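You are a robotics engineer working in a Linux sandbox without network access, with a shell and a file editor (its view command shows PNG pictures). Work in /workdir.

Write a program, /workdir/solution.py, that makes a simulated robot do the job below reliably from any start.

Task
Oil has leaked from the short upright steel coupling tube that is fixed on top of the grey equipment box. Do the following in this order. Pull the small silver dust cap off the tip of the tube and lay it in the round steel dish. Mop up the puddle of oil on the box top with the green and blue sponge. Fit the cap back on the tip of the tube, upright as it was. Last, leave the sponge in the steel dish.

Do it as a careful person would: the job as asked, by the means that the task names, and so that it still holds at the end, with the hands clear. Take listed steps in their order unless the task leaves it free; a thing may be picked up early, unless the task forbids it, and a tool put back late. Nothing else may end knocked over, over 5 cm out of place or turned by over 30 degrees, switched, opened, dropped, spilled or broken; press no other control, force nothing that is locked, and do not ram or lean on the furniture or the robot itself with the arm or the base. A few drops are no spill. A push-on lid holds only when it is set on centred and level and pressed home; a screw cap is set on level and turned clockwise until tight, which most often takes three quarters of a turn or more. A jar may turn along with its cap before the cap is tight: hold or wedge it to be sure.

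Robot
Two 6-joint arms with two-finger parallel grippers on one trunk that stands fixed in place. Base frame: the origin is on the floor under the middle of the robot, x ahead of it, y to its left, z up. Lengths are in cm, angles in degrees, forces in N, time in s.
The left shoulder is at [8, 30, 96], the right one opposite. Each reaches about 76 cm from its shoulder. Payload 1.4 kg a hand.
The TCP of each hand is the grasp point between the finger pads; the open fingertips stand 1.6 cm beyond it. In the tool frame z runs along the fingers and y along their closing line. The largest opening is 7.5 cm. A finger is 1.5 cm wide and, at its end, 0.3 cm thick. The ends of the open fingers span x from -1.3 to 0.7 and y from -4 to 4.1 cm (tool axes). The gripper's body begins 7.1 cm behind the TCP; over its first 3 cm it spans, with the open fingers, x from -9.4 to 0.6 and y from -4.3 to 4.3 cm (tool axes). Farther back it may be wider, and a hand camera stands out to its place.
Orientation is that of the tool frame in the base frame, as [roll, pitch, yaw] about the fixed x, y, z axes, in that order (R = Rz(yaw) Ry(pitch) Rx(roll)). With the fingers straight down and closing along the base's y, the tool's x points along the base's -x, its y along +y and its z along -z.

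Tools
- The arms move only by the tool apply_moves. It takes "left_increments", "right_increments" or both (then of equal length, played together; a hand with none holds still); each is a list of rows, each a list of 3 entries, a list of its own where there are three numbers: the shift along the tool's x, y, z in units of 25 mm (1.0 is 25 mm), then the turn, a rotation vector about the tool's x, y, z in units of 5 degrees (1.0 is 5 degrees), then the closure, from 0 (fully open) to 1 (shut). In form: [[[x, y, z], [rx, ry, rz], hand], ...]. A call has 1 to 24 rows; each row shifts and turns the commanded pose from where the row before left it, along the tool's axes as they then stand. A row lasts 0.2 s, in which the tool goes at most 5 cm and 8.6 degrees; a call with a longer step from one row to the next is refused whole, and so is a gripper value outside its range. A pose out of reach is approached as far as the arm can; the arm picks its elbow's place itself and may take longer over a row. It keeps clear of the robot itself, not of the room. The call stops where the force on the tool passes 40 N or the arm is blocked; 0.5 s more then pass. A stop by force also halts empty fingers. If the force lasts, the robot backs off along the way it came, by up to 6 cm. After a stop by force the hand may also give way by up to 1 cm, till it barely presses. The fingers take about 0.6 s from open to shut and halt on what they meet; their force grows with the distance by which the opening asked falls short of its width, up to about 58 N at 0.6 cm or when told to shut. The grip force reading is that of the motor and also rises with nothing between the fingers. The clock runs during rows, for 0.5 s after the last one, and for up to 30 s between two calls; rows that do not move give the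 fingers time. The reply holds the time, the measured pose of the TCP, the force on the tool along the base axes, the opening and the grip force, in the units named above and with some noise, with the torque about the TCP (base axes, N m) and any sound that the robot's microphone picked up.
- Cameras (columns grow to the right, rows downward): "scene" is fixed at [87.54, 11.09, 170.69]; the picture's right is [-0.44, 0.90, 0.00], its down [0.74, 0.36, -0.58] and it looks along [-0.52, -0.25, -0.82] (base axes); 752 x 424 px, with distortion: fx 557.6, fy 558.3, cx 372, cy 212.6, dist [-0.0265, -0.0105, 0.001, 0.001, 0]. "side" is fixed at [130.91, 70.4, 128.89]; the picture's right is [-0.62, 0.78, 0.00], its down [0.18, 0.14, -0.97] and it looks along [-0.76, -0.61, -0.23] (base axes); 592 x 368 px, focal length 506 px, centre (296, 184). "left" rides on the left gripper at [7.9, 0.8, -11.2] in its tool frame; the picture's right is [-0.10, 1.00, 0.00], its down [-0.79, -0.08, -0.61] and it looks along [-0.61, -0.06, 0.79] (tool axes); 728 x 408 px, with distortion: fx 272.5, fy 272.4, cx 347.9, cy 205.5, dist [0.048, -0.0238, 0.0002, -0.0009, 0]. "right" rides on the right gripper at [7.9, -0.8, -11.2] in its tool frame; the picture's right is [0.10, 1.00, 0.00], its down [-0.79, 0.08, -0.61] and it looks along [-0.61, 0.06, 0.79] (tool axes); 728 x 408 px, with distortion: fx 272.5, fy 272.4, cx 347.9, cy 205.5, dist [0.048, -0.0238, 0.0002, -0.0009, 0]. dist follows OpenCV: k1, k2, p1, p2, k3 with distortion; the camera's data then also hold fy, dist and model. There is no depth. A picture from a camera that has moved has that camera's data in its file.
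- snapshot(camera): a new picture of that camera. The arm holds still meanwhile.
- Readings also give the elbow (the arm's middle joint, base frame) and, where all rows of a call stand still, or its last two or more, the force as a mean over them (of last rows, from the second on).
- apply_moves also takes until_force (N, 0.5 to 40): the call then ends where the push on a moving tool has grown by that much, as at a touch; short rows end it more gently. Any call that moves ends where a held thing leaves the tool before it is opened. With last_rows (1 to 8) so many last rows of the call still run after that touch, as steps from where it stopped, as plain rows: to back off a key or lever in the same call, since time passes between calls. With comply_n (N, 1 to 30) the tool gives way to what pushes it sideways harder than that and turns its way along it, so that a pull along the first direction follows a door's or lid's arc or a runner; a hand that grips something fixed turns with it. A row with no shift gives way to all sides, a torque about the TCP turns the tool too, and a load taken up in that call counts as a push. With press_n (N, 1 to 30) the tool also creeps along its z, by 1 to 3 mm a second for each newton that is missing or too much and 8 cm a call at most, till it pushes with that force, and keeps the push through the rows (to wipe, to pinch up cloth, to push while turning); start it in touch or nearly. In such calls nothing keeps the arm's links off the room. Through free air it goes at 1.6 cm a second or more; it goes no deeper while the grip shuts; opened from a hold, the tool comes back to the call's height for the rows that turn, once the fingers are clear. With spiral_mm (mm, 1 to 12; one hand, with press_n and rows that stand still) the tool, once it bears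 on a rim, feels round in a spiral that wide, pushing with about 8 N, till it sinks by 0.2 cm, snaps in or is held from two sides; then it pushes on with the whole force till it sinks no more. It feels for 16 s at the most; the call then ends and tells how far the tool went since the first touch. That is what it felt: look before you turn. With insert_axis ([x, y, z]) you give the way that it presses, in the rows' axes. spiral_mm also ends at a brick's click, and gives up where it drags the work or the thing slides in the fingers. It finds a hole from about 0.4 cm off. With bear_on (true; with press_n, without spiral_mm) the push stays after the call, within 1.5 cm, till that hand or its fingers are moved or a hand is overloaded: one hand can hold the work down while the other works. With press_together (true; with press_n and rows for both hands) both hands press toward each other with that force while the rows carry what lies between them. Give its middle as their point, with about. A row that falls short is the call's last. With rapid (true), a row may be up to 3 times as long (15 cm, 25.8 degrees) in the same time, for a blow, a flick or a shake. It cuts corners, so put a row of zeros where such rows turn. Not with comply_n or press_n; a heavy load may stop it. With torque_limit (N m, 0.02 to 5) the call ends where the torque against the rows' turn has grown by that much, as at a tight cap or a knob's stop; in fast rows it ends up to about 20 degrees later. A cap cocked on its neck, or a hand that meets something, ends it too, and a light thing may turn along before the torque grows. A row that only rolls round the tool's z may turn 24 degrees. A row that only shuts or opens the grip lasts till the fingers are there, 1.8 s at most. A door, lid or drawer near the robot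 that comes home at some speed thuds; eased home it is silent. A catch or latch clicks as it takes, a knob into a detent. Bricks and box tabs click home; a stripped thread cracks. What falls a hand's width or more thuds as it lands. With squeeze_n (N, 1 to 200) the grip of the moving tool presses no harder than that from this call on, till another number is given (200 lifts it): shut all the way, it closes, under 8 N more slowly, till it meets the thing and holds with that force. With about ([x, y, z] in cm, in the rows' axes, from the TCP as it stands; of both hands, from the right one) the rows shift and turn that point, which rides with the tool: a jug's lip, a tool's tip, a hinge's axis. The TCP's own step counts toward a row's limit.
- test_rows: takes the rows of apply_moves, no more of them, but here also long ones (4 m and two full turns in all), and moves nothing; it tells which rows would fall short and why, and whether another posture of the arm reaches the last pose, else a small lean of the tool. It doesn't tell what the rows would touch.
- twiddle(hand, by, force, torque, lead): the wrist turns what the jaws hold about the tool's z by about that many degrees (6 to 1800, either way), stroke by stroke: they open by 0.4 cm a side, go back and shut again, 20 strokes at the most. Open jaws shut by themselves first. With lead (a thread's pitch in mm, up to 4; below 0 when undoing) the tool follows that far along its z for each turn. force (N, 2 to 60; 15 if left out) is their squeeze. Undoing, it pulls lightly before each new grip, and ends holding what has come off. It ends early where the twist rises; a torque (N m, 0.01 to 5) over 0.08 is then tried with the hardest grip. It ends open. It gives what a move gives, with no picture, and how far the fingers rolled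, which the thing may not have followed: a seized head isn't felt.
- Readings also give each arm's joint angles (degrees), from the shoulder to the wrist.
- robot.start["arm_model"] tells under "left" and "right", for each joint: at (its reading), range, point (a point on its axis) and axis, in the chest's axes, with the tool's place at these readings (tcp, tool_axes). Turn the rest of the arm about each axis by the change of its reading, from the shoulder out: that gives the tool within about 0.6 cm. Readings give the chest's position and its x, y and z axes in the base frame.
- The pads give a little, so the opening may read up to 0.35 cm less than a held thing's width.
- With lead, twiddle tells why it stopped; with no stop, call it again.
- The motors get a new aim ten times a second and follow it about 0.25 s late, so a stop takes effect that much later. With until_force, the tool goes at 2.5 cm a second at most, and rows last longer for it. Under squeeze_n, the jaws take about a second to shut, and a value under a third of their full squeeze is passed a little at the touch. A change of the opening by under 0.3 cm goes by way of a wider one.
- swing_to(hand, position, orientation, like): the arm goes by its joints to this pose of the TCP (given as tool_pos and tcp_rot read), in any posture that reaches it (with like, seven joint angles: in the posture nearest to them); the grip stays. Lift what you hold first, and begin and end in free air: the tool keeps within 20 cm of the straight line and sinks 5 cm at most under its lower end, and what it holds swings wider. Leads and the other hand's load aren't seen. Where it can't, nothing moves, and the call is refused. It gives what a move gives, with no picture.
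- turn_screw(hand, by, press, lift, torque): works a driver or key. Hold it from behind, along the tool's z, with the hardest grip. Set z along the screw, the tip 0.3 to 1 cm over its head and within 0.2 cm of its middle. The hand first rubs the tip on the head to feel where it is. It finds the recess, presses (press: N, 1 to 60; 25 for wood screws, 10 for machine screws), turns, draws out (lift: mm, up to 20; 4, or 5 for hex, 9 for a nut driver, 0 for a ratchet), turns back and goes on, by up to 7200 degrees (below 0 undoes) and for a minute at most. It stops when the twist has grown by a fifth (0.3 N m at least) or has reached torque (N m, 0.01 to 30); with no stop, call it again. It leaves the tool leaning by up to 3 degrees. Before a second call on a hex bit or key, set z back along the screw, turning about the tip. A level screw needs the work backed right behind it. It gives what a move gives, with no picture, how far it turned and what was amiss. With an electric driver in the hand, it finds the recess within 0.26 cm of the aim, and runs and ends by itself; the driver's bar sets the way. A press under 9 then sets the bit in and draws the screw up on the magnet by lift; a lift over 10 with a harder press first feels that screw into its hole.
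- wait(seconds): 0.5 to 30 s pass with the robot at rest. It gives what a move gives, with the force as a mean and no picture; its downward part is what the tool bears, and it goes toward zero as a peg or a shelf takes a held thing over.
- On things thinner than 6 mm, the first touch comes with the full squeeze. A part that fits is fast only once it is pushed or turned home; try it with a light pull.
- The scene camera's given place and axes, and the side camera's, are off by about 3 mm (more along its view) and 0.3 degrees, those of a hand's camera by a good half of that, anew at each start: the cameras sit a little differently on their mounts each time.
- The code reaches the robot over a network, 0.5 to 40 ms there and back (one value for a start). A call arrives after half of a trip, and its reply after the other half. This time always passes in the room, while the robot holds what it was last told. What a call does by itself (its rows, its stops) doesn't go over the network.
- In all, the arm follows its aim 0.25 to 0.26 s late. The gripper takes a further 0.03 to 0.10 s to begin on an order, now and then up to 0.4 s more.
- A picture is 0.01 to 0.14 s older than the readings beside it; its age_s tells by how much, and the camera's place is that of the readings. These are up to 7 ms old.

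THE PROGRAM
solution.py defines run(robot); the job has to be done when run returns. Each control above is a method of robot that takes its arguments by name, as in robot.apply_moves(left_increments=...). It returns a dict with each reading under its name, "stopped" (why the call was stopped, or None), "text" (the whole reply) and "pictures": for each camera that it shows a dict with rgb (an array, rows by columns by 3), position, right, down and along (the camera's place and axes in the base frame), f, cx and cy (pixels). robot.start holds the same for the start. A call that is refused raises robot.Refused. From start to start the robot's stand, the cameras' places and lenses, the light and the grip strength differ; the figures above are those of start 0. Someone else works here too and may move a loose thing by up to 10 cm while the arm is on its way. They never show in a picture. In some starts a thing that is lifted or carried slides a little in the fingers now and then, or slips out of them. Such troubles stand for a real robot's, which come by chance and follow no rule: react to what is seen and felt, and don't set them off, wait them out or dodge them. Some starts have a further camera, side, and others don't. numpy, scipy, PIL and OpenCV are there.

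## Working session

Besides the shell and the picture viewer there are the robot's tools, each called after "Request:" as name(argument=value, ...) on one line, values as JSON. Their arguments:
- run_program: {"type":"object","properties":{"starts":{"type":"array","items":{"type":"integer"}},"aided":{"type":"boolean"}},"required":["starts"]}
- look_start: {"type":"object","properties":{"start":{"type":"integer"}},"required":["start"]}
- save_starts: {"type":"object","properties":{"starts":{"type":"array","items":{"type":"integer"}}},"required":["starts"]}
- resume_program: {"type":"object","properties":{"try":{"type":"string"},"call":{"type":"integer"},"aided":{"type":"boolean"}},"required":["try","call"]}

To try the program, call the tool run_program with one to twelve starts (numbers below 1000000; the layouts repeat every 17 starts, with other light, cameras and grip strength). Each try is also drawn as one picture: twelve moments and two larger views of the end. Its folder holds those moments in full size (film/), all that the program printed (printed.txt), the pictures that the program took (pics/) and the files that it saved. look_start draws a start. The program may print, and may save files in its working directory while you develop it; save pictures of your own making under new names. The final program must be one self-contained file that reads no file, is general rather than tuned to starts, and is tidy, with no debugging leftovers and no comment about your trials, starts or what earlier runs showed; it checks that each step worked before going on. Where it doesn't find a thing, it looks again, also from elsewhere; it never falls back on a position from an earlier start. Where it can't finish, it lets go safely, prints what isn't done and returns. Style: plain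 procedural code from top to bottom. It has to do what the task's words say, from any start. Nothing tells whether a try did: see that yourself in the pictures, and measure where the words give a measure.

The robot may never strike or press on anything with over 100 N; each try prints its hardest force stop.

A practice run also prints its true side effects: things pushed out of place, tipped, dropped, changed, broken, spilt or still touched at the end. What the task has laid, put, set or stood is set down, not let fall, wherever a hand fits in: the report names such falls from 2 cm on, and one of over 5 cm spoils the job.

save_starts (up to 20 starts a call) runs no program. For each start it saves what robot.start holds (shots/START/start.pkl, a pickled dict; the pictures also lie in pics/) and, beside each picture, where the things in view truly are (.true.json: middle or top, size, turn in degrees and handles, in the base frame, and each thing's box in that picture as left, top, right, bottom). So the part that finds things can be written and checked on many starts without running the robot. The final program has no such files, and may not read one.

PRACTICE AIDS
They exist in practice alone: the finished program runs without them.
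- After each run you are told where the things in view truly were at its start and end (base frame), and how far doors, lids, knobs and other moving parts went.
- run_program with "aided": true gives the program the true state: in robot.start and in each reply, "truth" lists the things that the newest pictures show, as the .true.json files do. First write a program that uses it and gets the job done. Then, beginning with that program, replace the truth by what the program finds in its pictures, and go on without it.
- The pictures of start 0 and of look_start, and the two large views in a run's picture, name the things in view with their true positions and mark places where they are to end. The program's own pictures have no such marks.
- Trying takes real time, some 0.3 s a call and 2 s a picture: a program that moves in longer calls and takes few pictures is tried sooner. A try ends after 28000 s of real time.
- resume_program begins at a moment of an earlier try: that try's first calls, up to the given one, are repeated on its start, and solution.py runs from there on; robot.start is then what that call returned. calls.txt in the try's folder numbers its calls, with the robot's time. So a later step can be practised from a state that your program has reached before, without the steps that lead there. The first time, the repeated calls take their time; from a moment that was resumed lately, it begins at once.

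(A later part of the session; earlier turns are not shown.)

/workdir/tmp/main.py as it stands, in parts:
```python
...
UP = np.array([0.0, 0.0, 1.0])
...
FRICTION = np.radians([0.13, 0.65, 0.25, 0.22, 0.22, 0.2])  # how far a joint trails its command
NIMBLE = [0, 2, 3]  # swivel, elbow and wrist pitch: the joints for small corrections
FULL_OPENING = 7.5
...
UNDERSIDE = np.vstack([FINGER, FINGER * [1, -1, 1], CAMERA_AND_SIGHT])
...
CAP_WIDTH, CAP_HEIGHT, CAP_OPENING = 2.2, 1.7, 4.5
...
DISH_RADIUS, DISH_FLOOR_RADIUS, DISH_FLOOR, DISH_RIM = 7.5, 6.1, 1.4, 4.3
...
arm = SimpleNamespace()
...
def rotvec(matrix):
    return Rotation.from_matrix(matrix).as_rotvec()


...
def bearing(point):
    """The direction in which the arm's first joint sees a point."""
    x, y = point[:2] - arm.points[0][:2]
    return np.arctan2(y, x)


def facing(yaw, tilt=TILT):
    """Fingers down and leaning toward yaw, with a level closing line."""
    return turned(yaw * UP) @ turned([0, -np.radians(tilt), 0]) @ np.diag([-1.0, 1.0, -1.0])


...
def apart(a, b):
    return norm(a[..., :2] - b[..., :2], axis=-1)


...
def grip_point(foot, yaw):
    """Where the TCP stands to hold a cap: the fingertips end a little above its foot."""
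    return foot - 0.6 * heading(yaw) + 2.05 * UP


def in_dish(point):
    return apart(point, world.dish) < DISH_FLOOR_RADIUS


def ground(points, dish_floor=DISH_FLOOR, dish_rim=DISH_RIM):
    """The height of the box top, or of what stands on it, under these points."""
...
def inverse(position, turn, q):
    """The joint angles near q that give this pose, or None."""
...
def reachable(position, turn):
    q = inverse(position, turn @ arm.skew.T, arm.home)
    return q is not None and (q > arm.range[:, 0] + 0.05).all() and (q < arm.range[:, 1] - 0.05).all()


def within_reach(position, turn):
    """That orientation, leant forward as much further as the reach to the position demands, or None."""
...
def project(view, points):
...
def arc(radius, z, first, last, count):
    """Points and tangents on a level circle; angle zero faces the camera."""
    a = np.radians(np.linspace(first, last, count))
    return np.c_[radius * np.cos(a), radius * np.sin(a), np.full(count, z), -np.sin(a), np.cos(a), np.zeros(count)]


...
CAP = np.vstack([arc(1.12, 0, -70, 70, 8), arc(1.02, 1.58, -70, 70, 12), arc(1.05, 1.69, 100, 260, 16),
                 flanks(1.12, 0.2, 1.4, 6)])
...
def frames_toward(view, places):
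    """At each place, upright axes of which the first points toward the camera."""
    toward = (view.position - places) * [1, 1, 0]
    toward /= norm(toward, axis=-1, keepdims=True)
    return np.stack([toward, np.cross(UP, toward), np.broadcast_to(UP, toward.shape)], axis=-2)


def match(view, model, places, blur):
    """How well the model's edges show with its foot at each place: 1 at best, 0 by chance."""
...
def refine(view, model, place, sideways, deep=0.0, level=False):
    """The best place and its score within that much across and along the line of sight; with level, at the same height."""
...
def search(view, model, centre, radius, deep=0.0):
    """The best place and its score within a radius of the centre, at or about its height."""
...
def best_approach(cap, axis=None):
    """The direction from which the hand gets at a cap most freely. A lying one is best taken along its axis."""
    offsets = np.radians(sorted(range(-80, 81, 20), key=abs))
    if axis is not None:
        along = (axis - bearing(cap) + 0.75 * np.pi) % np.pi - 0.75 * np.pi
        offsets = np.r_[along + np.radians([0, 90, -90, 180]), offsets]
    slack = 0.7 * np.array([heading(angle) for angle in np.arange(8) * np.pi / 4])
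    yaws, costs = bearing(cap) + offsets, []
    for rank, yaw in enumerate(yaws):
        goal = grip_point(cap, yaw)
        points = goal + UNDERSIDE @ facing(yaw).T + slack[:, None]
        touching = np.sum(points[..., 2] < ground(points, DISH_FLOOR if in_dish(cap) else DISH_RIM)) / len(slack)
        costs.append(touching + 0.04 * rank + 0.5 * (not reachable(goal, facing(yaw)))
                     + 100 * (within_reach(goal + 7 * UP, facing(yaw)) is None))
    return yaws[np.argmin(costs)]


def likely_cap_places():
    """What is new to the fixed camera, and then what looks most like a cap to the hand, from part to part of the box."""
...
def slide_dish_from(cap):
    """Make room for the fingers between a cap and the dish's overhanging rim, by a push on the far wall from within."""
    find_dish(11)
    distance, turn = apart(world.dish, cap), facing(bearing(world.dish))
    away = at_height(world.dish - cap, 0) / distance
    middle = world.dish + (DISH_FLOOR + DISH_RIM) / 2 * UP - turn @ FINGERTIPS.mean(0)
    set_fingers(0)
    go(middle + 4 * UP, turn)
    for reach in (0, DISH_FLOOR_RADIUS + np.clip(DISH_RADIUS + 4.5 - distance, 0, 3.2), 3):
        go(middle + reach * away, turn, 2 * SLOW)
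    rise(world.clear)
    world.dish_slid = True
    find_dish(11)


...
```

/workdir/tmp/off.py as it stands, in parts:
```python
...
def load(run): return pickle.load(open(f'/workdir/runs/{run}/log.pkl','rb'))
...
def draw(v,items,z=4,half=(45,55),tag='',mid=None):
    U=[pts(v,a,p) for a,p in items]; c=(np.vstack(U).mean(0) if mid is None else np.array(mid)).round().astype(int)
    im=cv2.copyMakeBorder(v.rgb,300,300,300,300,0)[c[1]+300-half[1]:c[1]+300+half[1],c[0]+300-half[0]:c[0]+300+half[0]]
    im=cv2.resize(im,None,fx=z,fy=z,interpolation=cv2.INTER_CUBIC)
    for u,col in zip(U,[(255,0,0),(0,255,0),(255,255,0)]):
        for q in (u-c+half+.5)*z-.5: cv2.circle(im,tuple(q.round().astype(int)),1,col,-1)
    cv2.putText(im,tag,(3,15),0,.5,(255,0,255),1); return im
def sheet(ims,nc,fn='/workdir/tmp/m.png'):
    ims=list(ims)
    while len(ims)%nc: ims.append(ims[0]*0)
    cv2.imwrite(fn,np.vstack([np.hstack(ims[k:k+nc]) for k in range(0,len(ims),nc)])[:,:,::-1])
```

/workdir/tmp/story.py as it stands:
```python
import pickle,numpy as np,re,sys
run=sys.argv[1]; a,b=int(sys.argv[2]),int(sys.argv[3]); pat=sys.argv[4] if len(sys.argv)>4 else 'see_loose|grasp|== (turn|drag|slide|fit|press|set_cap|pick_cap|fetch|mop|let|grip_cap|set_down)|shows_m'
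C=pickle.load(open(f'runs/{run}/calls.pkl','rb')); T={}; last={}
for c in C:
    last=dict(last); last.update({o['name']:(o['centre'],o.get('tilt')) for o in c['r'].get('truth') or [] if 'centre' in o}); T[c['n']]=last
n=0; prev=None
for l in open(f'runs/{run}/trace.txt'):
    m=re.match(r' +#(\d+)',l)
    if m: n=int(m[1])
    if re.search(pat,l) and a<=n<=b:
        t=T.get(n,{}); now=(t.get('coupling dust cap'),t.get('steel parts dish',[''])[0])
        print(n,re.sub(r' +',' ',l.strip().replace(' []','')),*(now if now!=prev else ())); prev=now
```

```bash
cd /workdir; python tmp/story.py 023_start3 30 99 '.' | cut -c1-210 | grep -v "^[0-9]* refine" | sed 's/sponge\[.*None//' | sed -n 1,200p | grep -v "nudge" | tail -75; grep -c BLOCKED runs/023*/trace.txt
```

```text
39 #39 t58.7 [55.93, -27.12, 98.81] [175.0, 31.0, -179.1] gap 7.51/0.0 cap[57.2, -3.6, 87.4]/180 
40 #40 t62.2 [39.92, -29.82, 98.42] [-179.5, 0.3, -179.1] gap 7.51/0.0 cap[57.2, -3.6, 87.4]/180 
40 move [ 39.85 -29.96 98.57] err [ 0.07 0.14 -0.15]
40 shot 11 scene look_from_outside<likely_cap_places<find_loose_cap<fetch_cap<lay_cap_in_dish
40 see_new_caps -> ([57.31 -3.77 87.2 ], [58.56 -0.52 87.2 ], [ 61.56 -20.52 87.2 ])
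42 #42 t69.8 [56.61, -3.8, 95.86] [171.8, 34.0, 163.3] gap 7.51/0.1 cap[57.2, -3.6, 87.4]/180 
43 #43 t70.8 [56.81, -3.66, 95.8] [171.7, 34.2, 163.0] gap 7.51/0.0 cap[57.2, -3.6, 87.4]/180 
43 move [56.73 -3.64 96.2 ] err [ 0.08 -0.02 -0.4 ]
43 shot 12 right find_loose_cap<fetch_cap<lay_cap_in_dish
45 #45 t75.6 [56.78, -3.95, 95.86] [174.4, 32.7, -155.9] gap 7.51/0.1 cap[63.8, -9.4, 87.4]/180  ([63.8, -9.4, 87.4], 180) [48.4, 5.0, 88.7]
45 move [56.78 -4.04 96.2 ] err [-0. 0.09 -0.34]
45 shot 13 right find_loose_cap<fetch_cap<lay_cap_in_dish
47 #47 t80.6 [57.06, -4.27, 95.48] [-177.8, 38.5, -111.4] gap 7.51/0.0 cap[63.8, -9.4, 87.4]/180 
47 move [57.08 -4.32 96.2 ] err [-0.02 0.05 -0.72]
47 shot 14 right find_loose_cap<fetch_cap<lay_cap_in_dish
47 see_loose_cap -> ([57.29 -3.47 87.2 ], None, 0.25)
47 shows_mouth -> False
47 best_approach -> 0.83
49 #49 t83.5 [57.16, -4.27, 95.29] [-178.3, 38.5, -111.6] gap 4.49/0.1 cap[63.8, -9.4, 87.4]/180 
50 #50 t86.2 [56.88, -3.87, 94.46] [176.6, 32.8, -134.7] gap 4.49/0.1 cap[63.8, -9.4, 87.4]/180 
50 move [56.89 -3.91 95.29] err [-0.01 0.04 -0.83]
50 == grip_loose_cap
51 #51 t88.6 [57.0, -3.9, 91.61] [176.6, 33.0, -134.8] gap 4.49/0.0 cap[63.8, -9.4, 87.4]/180 
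51 move [56.89 -3.91 92.25] err [ 0.11 0.01 -0.64]
52 #52 t89.7 [56.85, -3.93, 91.61] [176.5, 32.7, -134.8] gap 4.49/0.1 cap[63.8, -9.4, 87.4]/180 
53 #53 t90.8 [56.77, -3.94, 92.06] [176.5, 32.7, -134.7] gap 4.49/0.2 cap[63.8, -9.4, 87.4]/180 
53 shot 15 right grip_loose_cap<fetch_cap<lay_cap_in_dish
53 search ['CAP'] -> ([57.39 -2.63 87.2 ], 0.22)
55 #55 t93.1 [56.96, -3.87, 89.87] [175.9, 33.1, -134.8] gap 4.49/0.0 cap[63.8, -9.4, 87.4]/180 
55 move [56.89 -3.91 89.25] err [0.07 0.04 0.62]
56 #56 t94.2 [56.9, -3.88, 88.88] [175.8, 32.8, -134.8] gap 4.49/0.1 cap[63.8, -9.4, 87.4]/180 
57 #57 t95.1 [56.72, -3.95, 88.91] [175.5, 32.3, -134.9] gap 4.49/0.0 cap[63.8, -9.4, 87.4]/180 
58 #58 t96.1 [57.05, -3.79, 89.81] [176.0, 33.2, -134.7] gap 4.49/0.0 cap[63.8, -9.4, 87.4]/180 
59 #59 t97.2 [56.75, -3.92, 88.91] [175.5, 32.2, -134.9] gap 4.49/0.1 cap[63.8, -9.4, 87.4]/180 
60 #60 t98.1 [56.89, -3.91, 89.37] [175.7, 32.6, -134.9] gap 4.49/0.1 cap[63.8, -9.4, 87.4]/180 
60 shot 16 right grip_loose_cap<fetch_cap<lay_cap_in_dish
60 search ['CAP'] -> ([57.05 -3.62 87.2 ], 0.13)
62 #62 t100.6 [56.85, -4.02, 89.19] [175.6, 32.3, -135.0] gap 0.01/18.3 cap[63.8, -9.4, 87.4]/180 
62 grasp -> False
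63 #63 t101.9 [56.95, -3.98, 89.34] [175.7, 32.5, -134.9] gap 4.55/0.1 cap[63.8, -9.4, 87.4]/180 
64 #64 t105.0 [56.94, -3.9, 94.57] [176.2, 33.9, -134.6] gap 4.55/0.0 cap[63.8, -9.4, 87.4]/180 
64 move [56.95 -3.98 94.84] err [-0.01 0.08 -0.27]
64 == find_loose_cap
65 #65 t106.4 [56.88, -3.92, 93.89] [176.0, 33.3, -134.7] gap 7.51/0.1 cap[63.8, -9.4, 87.4]/180 
66 #66 t111.7 [39.93, -29.76, 98.3] [-179.6, 0.0, -178.9] gap 7.51/0.1 cap[63.8, -9.4, 87.4]/180 
67 #67 t112.7 [39.87, -29.88, 98.28] [-179.6, -0.1, -179.1] gap 7.51/0.0 cap[63.8, -9.4, 87.4]/180 
67 move [ 39.85 -29.96 98.57] err [ 0.02 0.08 -0.29]
67 shot 17 scene look_from_outside<likely_cap_places<find_loose_cap<fetch_cap<lay_cap_in_dish
67 see_new_caps -> ([63.81 -9.52 87.2 ], [64.56 -6.27 87.2 ], [66.56 -8.52 87.2 ])
69 #69 t121.1 [61.88, -10.49, 96.11] [169.0, 37.5, 155.1] gap 7.51/0.0 cap[63.8, -9.4, 87.4]/180 
70 #70 t123.1 [63.28, -9.22, 95.99] [167.0, 39.8, 152.4] gap 7.51/0.1 cap[63.8, -9.4, 87.4]/180 
70 move [63.25 -9.31 96.2 ] err [ 0.03 0.09 -0.21]
70 shot 18 right find_loose_cap<fetch_cap<lay_cap_in_dish
72 #72 t127.5 [63.23, -9.51, 95.89] [173.2, 40.4, -164.9] gap 7.51/0.1 cap[63.8, -9.4, 87.4]/180 
72 move [63.25 -9.72 96.2 ] err [-0.02 0.21 -0.31]
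72 shot 19 right find_loose_cap<fetch_cap<lay_cap_in_dish
74 #74 t132.3 [63.42, -9.89, 95.1] [-172.7, 42.4, -116.1] gap 7.51/0.0 cap[63.8, -9.4, 87.4]/180 
74 move [ 63.51 -10.04 96.2 ] err [-0.09 0.15 -1.1 ]
75 #75 t133.7 [63.52, -10.01, 96.21] [-171.5, 43.2, -115.4] gap 7.51/0.1 cap[63.8, -9.4, 87.4]/180 
75 shot 20 right find_loose_cap<fetch_cap<lay_cap_in_dish
75 see_loose_cap -> ([64.59 -9.7 87.2 ], None, 0.53)
75 shows_mouth -> False
75 best_approach -> 0.33
77 #77 t136.8 [63.59, -9.95, 96.94] [-170.6, 43.9, -114.8] gap 4.48/0.0 cap[63.8, -9.4, 87.4]/180 
78 #78 t141.6 [64.12, -9.87, 96.61] [176.2, 43.0, -163.6] gap 4.48/0.0 cap[63.8, -9.4, 87.4]/180 
78 move [64.03 -9.9 96.94] err [ 0.09 0.03 -0.33]
78 == grip_loose_cap
79 #79 t144.3 [63.87, -9.91, 90.91] [176.4, 36.0, -163.6] gap 4.48/0.1 cap[63.8, -9.4, 87.4]/180 
79 move [64.03 -9.9 92.25] err [-0.16 -0.01 -1.34]
80 #80 t145.6 [63.49, -10.07, 90.95] [176.7, 34.9, -163.5] gap 4.48/0.1 cap[63.8, -9.4, 87.4]/180 
81 #81 t146.4 [63.94, -9.93, 91.64] [176.7, 36.5, -163.6] gap 4.48/0.1 ['right hand out of reach, approached as far as the arm can: row 1 (row 1: the arm is stretched; short by 0.7 cm and 1.0 degrees)'] cap[63.
81 settle BLOCKED
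81 == let_go
82 #82 t147.5 [63.83, -9.96, 91.36] [176.7, 36.0, -163.5] gap 4.48/0.0 cap[63.8, -9.4, 87.4]/180 
83 #83 t148.8 [63.83, -9.95, 91.38] [176.8, 36.0, -163.5] gap 7.47/0.0 cap[63.8, -9.4, 87.4]/180 
runs/023_start1/trace.txt:0
runs/023_start2/trace.txt:0
runs/023_start3/trace.txt:1
runs/023_start4/trace.txt:1
runs/023_start5/trace.txt:0
runs/023_start9/trace.txt:0
```

```bash
cd /workdir/tmp; cat > d7.py <<'E'
from off import *
import glob
print(np.degrees(arm.range)); print(arm.points)
C=pickle.load(open('/workdir/runs/023_start3/calls.pkl','rb'))
for c in C[-12:]: print(c['n'],c['r']['right_tool_pos'],c['r']['right_joint angles'],np.degrees(c['command']))
for run in sorted(glob.glob('/workdir/runs/014_*'))[:6]:
    C=pickle.load(open(run+'/calls.pkl','rb')); q=np.array([c['r']['right_joint angles'] for c in C]); i=q[:,3].argmin(); print(run[-11:],q[i],C[i]['r']['right_tool_pos'])
for p in ([63.8,-9.9,92.25],[63.8,-9.9,89],[57,-4,92],[60,-26.5,95],[60,-26.5,92],[48.4,5,98],[70,-20,89],[66,5,89]):
    p=np.array(p,float); print(p,[ (lambda q: None if q is None else round(np.degrees(q[2])))(inverse(p,facing(bearing(p),t),arm.home)) for t in (30,35,40,45,50,55,60,70)])
E
python d7.py
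```

```text
[[-148.  173.]
 [ -88.  118.]
 [   2.  175.]
 [ -88.   88.]
 [   2.  178.]
 [-118.  118.]]
[[  6.   -30.    91.89]
 [  8.   -30.    95.98]
 [ 19.81 -30.04 119.59]
 [ 44.06 -30.13 112.64]
 [ 48.08 -30.14 105.28]
 [ 44.16 -30.11 101.72]]
69 [61.88, -10.49, 96.11] [21.6, 56.2, 0.0, 31.2, 57.4, 107.6, 37.2] [ 22.85  62.96  20.19  60.03 110.03  39.35]
70 [63.28, -9.22, 95.99] [22.8, 62.8, 0.0, 19.9, 60.0, 109.7, 38.9] [ 22.85  62.96  20.19  60.03 110.03  39.35]
72 [63.23, -9.51, 95.89] [18.2, 56.9, 0.0, 32.0, 50.5, 85.1, 2.3] [17.96 56.6  32.93 50.01 85.17  2.04]
74 [63.42, -9.89, 95.1] [15.0, 66.5, 0.0, 14.7, 62.5, 65.2, -37.7] [ 14.69  63.62  19.54  59.89  64.76 -37.95]
75 [63.52, -10.01, 96.21] [14.9, 66.3, 0.0, 13.0, 63.3, 65.2, -37.7] [ 14.56  62.97  17.8   60.73  64.98 -37.75]
77 [63.59, -9.95, 96.94] [14.9, 64.5, 0.0, 15.3, 61.8, 65.0, -37.7] [ 14.56  62.97  17.8   60.73  64.98 -37.75]
78 [64.12, -9.87, 96.61] [18.3, 56.3, 0.0, 32.4, 48.2, 87.5, 1.4] [18.49 56.06 33.33 47.9  87.93  1.96]
79 [63.87, -9.91, 90.91] [18.4, 67.4, 0.0, 20.8, 55.8, 87.6, 1.6] [18.39 68.02 18.   57.27 87.78  1.93]
80 [63.49, -10.07, 90.95] [18.4, 70.7, 0.0, 13.4, 60.8, 87.8, 1.6] [18.3  67.37 15.9  58.38 87.78  1.73]
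81 [63.94, -9.93, 91.64] [18.4, 70.4, 0.0, 13.3, 59.8, 87.8, 1.6] [18.41 70.75 13.46 60.86 87.8   1.6 ]
82 [63.83, -9.96, 91.36] [18.4, 70.3, 0.0, 13.7, 59.8, 87.8, 1.6] [18.4  70.36 13.29 59.82 87.8   1.6 ]
83 [63.83, -9.95, 91.38] [18.4, 70.4, 0.0, 13.6, 59.9, 87.9, 1.6] [18.4  70.36 13.29 59.82 87.8   1.6 ]
014_start32 [47.6 44.8  0.  44.9 56.8 89.7  0. ] [42.78, 10.41, 98.38]
014_start33 [47.1 46.1  0.  49.9 54.3 91.5 -0.3] [43.13, 9.32, 94.7]
014_start34 [40.8 45.9  0.  43.4 58.4 92.6 -0.7] [47.73, 5.01, 97.95]
014_start35 [43.4 33.1  0.  65.7 51.9 91.  -0.1] [42.13, 3.8, 97.24]
014_start36 [46.8 44.9  0.  45.7 57.4 87.5  0.5] [42.56, 9.99, 97.71]
014_start37 [41.  53.8  0.  29.9 64.3 85.7  1. ] [47.33, 7.74, 97.58]
[63.8  -9.9  92.25] [None, None, 40, 56, 67, 76, 84, 95]
[63.8 -9.9 89. ] [None, 26, 49, 62, 72, 80, 87, 97]
[57. -4. 92.] [35, 53, 65, 75, 84, 91, 97, 108]
[ 60.  -26.5  95. ] [50, 63, 73, 82, 90, 97, 103, 114]
[ 60.  -26.5  92. ] [58, 69, 79, 87, 94, 101, 107, 117]
[48.4  5.  98. ] [27, 49, 62, 73, 82, 90, 97, 108]
[ 70. -20.  89.] [None, None, None, 36, 53, 64, 72, 85]
[66.  5. 89.] [None, None, None, None, None, 25, 46, 64]
```

```bash
cd /workdir/tmp; cat > d8.py <<'E'
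from off import *
import glob,re
def ratios(views,foot):
    patches, out = (arc(0.7, CAP_HEIGHT, -90, 90, 12), arc(0.45, CAP_HEIGHT, 125, 235, 12)), []
    ims=[]
    for view in views:
        place,sc = refine(view, CAP, foot, 0.4, level=True)
        grey = cv2.GaussianBlur(view.rgb.mean(2), (0, 0), 0.7)
        pixels = project(view, place + np.array(patches)[..., :3] @ frames_toward(view, place))
        near, far = np.median(cv2.remap(grey, pixels.astype(np.float32), None, cv2.INTER_LINEAR), axis=1)
        out.append(round(float((far + 1) / (near + 1)),2))
        ims.append(draw(view,[(patches[0][::3],place),(patches[1][::3],place)],z=3,half=(28,28),tag=f'{out[-1]} {sc:.2f}'))
    return out,ims
IM={0:[],180:[]}
for run in sorted(glob.glob('/workdir/runs/02[0-9]_*')):
    name=run.split('/')[-1]
    if name<'021': continue
    C=pickle.load(open(run+'/calls.pkl','rb')); L=load(name)
    shots=[];seen=set()
    for l in open(run+'/trace.txt'):
        m_=re.match(r' +shot (\d+) right',l)
        if m_: shots.append(int(m_[1]))
        m_=re.search(r'see_loose_cap.*\(\[(.*)\], (\S+), (\S+)\)',l)
        if m_: p=np.array(m_[1].split(),float)
        if 'shows_mouth' in l:
            t=[o for o in L[shots[-1]]['truth'] if o['name']=='coupling dust cap']
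            if not t or apart(np.array(t[0]['centre']),p)>2 or t[0]['centre'][2]>90 or tuple(t[0]['centre']) in seen: continue
            seen.add(tuple(t[0]['centre']))
            r,ims=ratios([view(L[i]) for i in shots[-3:]],p)
            print(name,shots[-1],t[0]['tilt'],r,l.split()[-1])
            if t[0]['tilt'] in IM: IM[t[0]['tilt']]+=ims
sheet(IM[180][-27:]+IM[0][-27:],9)
E
python d8.py
```

```text
021_start12 16 0 [0.92, 1.07, 0.97] False
021_start13 16 180 [1.73, 1.7, 1.64] True
021_start13 32 0 [0.97, 1.12, 0.96] False
021_start6 16 180 [1.27, 1.54, 1.71] True
021_start6 32 0 [0.89, 1.08, 0.97] False
021_start9 16 180 [1.49, 1.4, 1.23] True
021_start9 56 0 [0.84, 0.89, 1.0] False
022_start12 14 0 [1.01, 0.93, 0.93] False
022_start7 28 180 [1.33, 1.76, 1.1] True
022_start7 43 0 [0.87, 0.9, 0.95] False
022_start9 14 180 [1.45, 1.51, 0.53] True
022_start9 33 0 [1.1, 1.15, 0.98] False
023_start1 14 180 [1.92, 1.7, 1.81] True
023_start1 26 0 [0.9, 0.94, 0.98] False
023_start2 27 0 [0.95, 0.94, 1.01] False
023_start3 20 180 [1.15, 1.11, 1.21] False
023_start4 14 0 [1.04, 1.11, 0.94] False
023_start5 17 0 [0.85, 0.77, 0.94] False
023_start9 14 0 [1.02, 1.2, 1.11] False
```

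View /workdir/tmp/m.png

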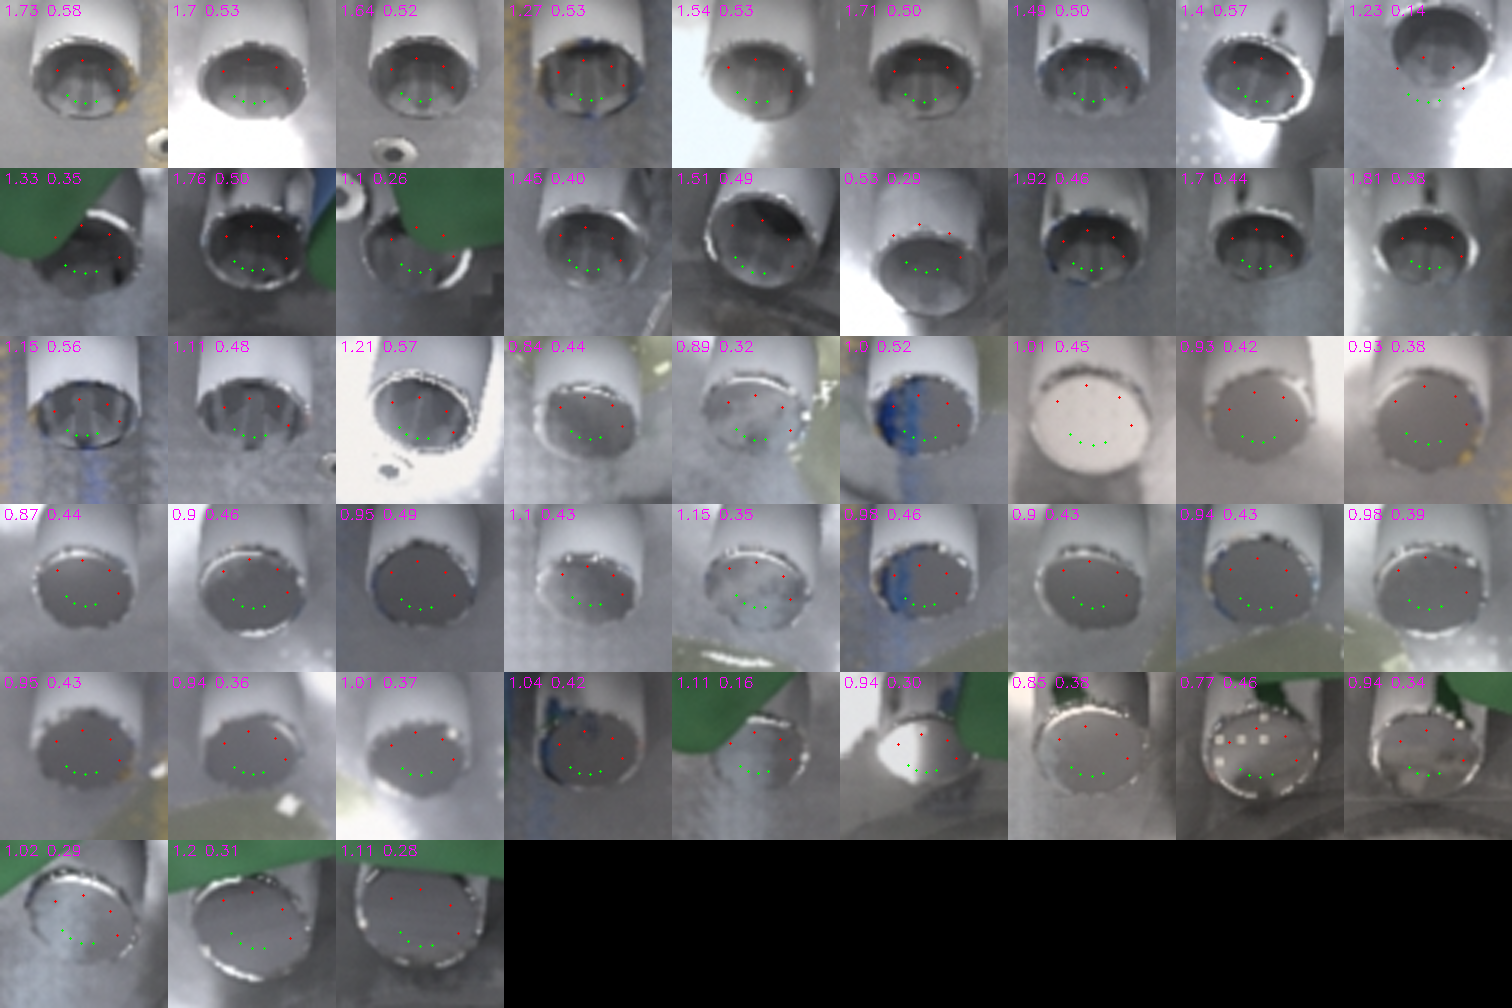

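```bash
cd /workdir/tmp; python - <<'E'
s=open('main.py').read()
def rep(a,b):
    global s
    assert s.count(a)==1,(s.count(a),a)
    s=s.replace(a,b)
rep('''NIMBLE = [0, 2, 3]''','''MARGIN = np.radians([3, 3, 33, 3, 3, 3])  # kept from the joints' limits; a stretched elbow can correct nothing
NIMBLE = [0, 2, 3]''')
rep('''(q > arm.range[:, 0] + 0.05).all() and (q < arm.range[:, 1] - 0.05).all()''','''(q > arm.range[:, 0] + MARGIN).all() and (q < arm.range[:, 1] - MARGIN).all()''')
rep('''        goal = grip_point(cap, yaw)
        points = goal + UNDERSIDE @ facing(yaw).T + slack[:, None]
        touching = np.sum(points[..., 2] < ground(points, DISH_FLOOR if in_dish(cap) else DISH_RIM)) / len(slack)
        costs.append(touching + 0.04 * rank + 0.5 * (not reachable(goal, facing(yaw)))
                     + 100 * (within_reach(goal + 7 * UP, facing(yaw)) is None))
''','''        goal = grip_point(cap, yaw)
        turn = within_reach(goal, facing(yaw))
        if turn is None or within_reach(goal + 7 * UP, facing(yaw)) is None:
            costs.append(np.inf)
            continue
        points = goal + UNDERSIDE @ turn.T + slack[:, None]
        touching = np.sum(points[..., 2] < ground(points, DISH_FLOOR if in_dish(cap) else DISH_RIM)) / len(slack)
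        costs.append(touching + 0.04 * rank + 3 * norm(rotvec(turn.T @ facing(yaw))))
''')
open('main.py','w').write(s)
E
cat > d9.py <<'E'
from off import *
L=load('023_start3'); vars(world).update(L[20]['world'])
for p in ([63.8,-9.4],[57,-3.6],[66,-20],[60,5],[56,12],[52,8],[48.4,5],[68,-10]):
    c=np.r_[p,0.]; c[2]=ground(c,dish_rim=0); y=best_approach(c); t=within_reach(grip_point(c,y),facing(y))
    print(p,round(np.degrees(y-bearing(c))),None if t is None else round(np.degrees(np.arccos(-t[2,2]))))
E
python d9.py; grep -n -B6 -A3 BLOCKED ../runs/023_start4/trace.txt | cut -c1-170
```

```text
[63.8, -9.4] 0 36
[57, -3.6] 20 30
[66, -20] 0 36
[60, 5] 20 43
[56, 12] -60 48
[52, 8] 20 36
[48.4, 5] 0 30
[68, -10] 0 46
119-    move [43.23  4.41 91.27]  err [ 0.12 -0.05 -0.2 ]
120-      #55 t100.5 [40.85, 10.41, 90.95] [177.5, 28.5, -139.0] gap 0.0/16.5  cap[47.4, -5.3, 87.4]/0 sponge[42.4, -10.0, 88.2]/None
121-    move [40.54 11.12 91.27]  err [ 0.31 -0.71 -0.32]
122-      #56 t101.7 [40.94, 10.56, 91.01] [178.3, 28.9, -138.8] gap 0.0/16.8  cap[47.4, -5.3, 87.4]/0 sponge[42.4, -10.0, 88.2]/None
123-    nudge [-0.25  0.57  0.25]
124-      #57 t102.8 [40.98, 10.39, 91.0] [178.5, 28.6, -138.8] gap 0.0/17.1  cap[47.4, -5.3, 87.4]/0 sponge[42.4, -10.0, 88.2]/None
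125:    settle BLOCKED
126-      #58 t105.2 [42.12, 7.18, 90.78] [176.8, 28.7, -138.8] gap 0.0/16.9  cap[47.4, -5.3, 87.4]/0 sponge[42.4, -10.0, 88.2]/None
127-    move [42.11  7.19 91.27]  err [ 0.01 -0.01 -0.49]
128-      #59 t106.9 [42.12, 7.24, 94.57] [176.9, 28.5, -138.7] gap 0.0/16.5  cap[47.4, -5.3, 87.4]/0 sponge[42.4, -10.0, 88.2]/None
```

```bash
cd /workdir; python - <<'E'
s=open('tmp/main.py').read()
a='DISH_FLOOR_RADIUS + np.clip(DISH_RADIUS + 4.5 - distance, 0, 3.2), 3):'
assert a in s
s=s.replace(a,'DISH_FLOOR_RADIUS + np.clip(DISH_RADIUS + 5.5 - distance, 0, 4), 3):')
open('tmp/main.py','w').write(s)
E
cp tmp/main.py tmp/main_v7.py; cp tmp/main.py solution.py; python -c "import solution"; rm -rf __pycache__
```

```text
(no output)
```

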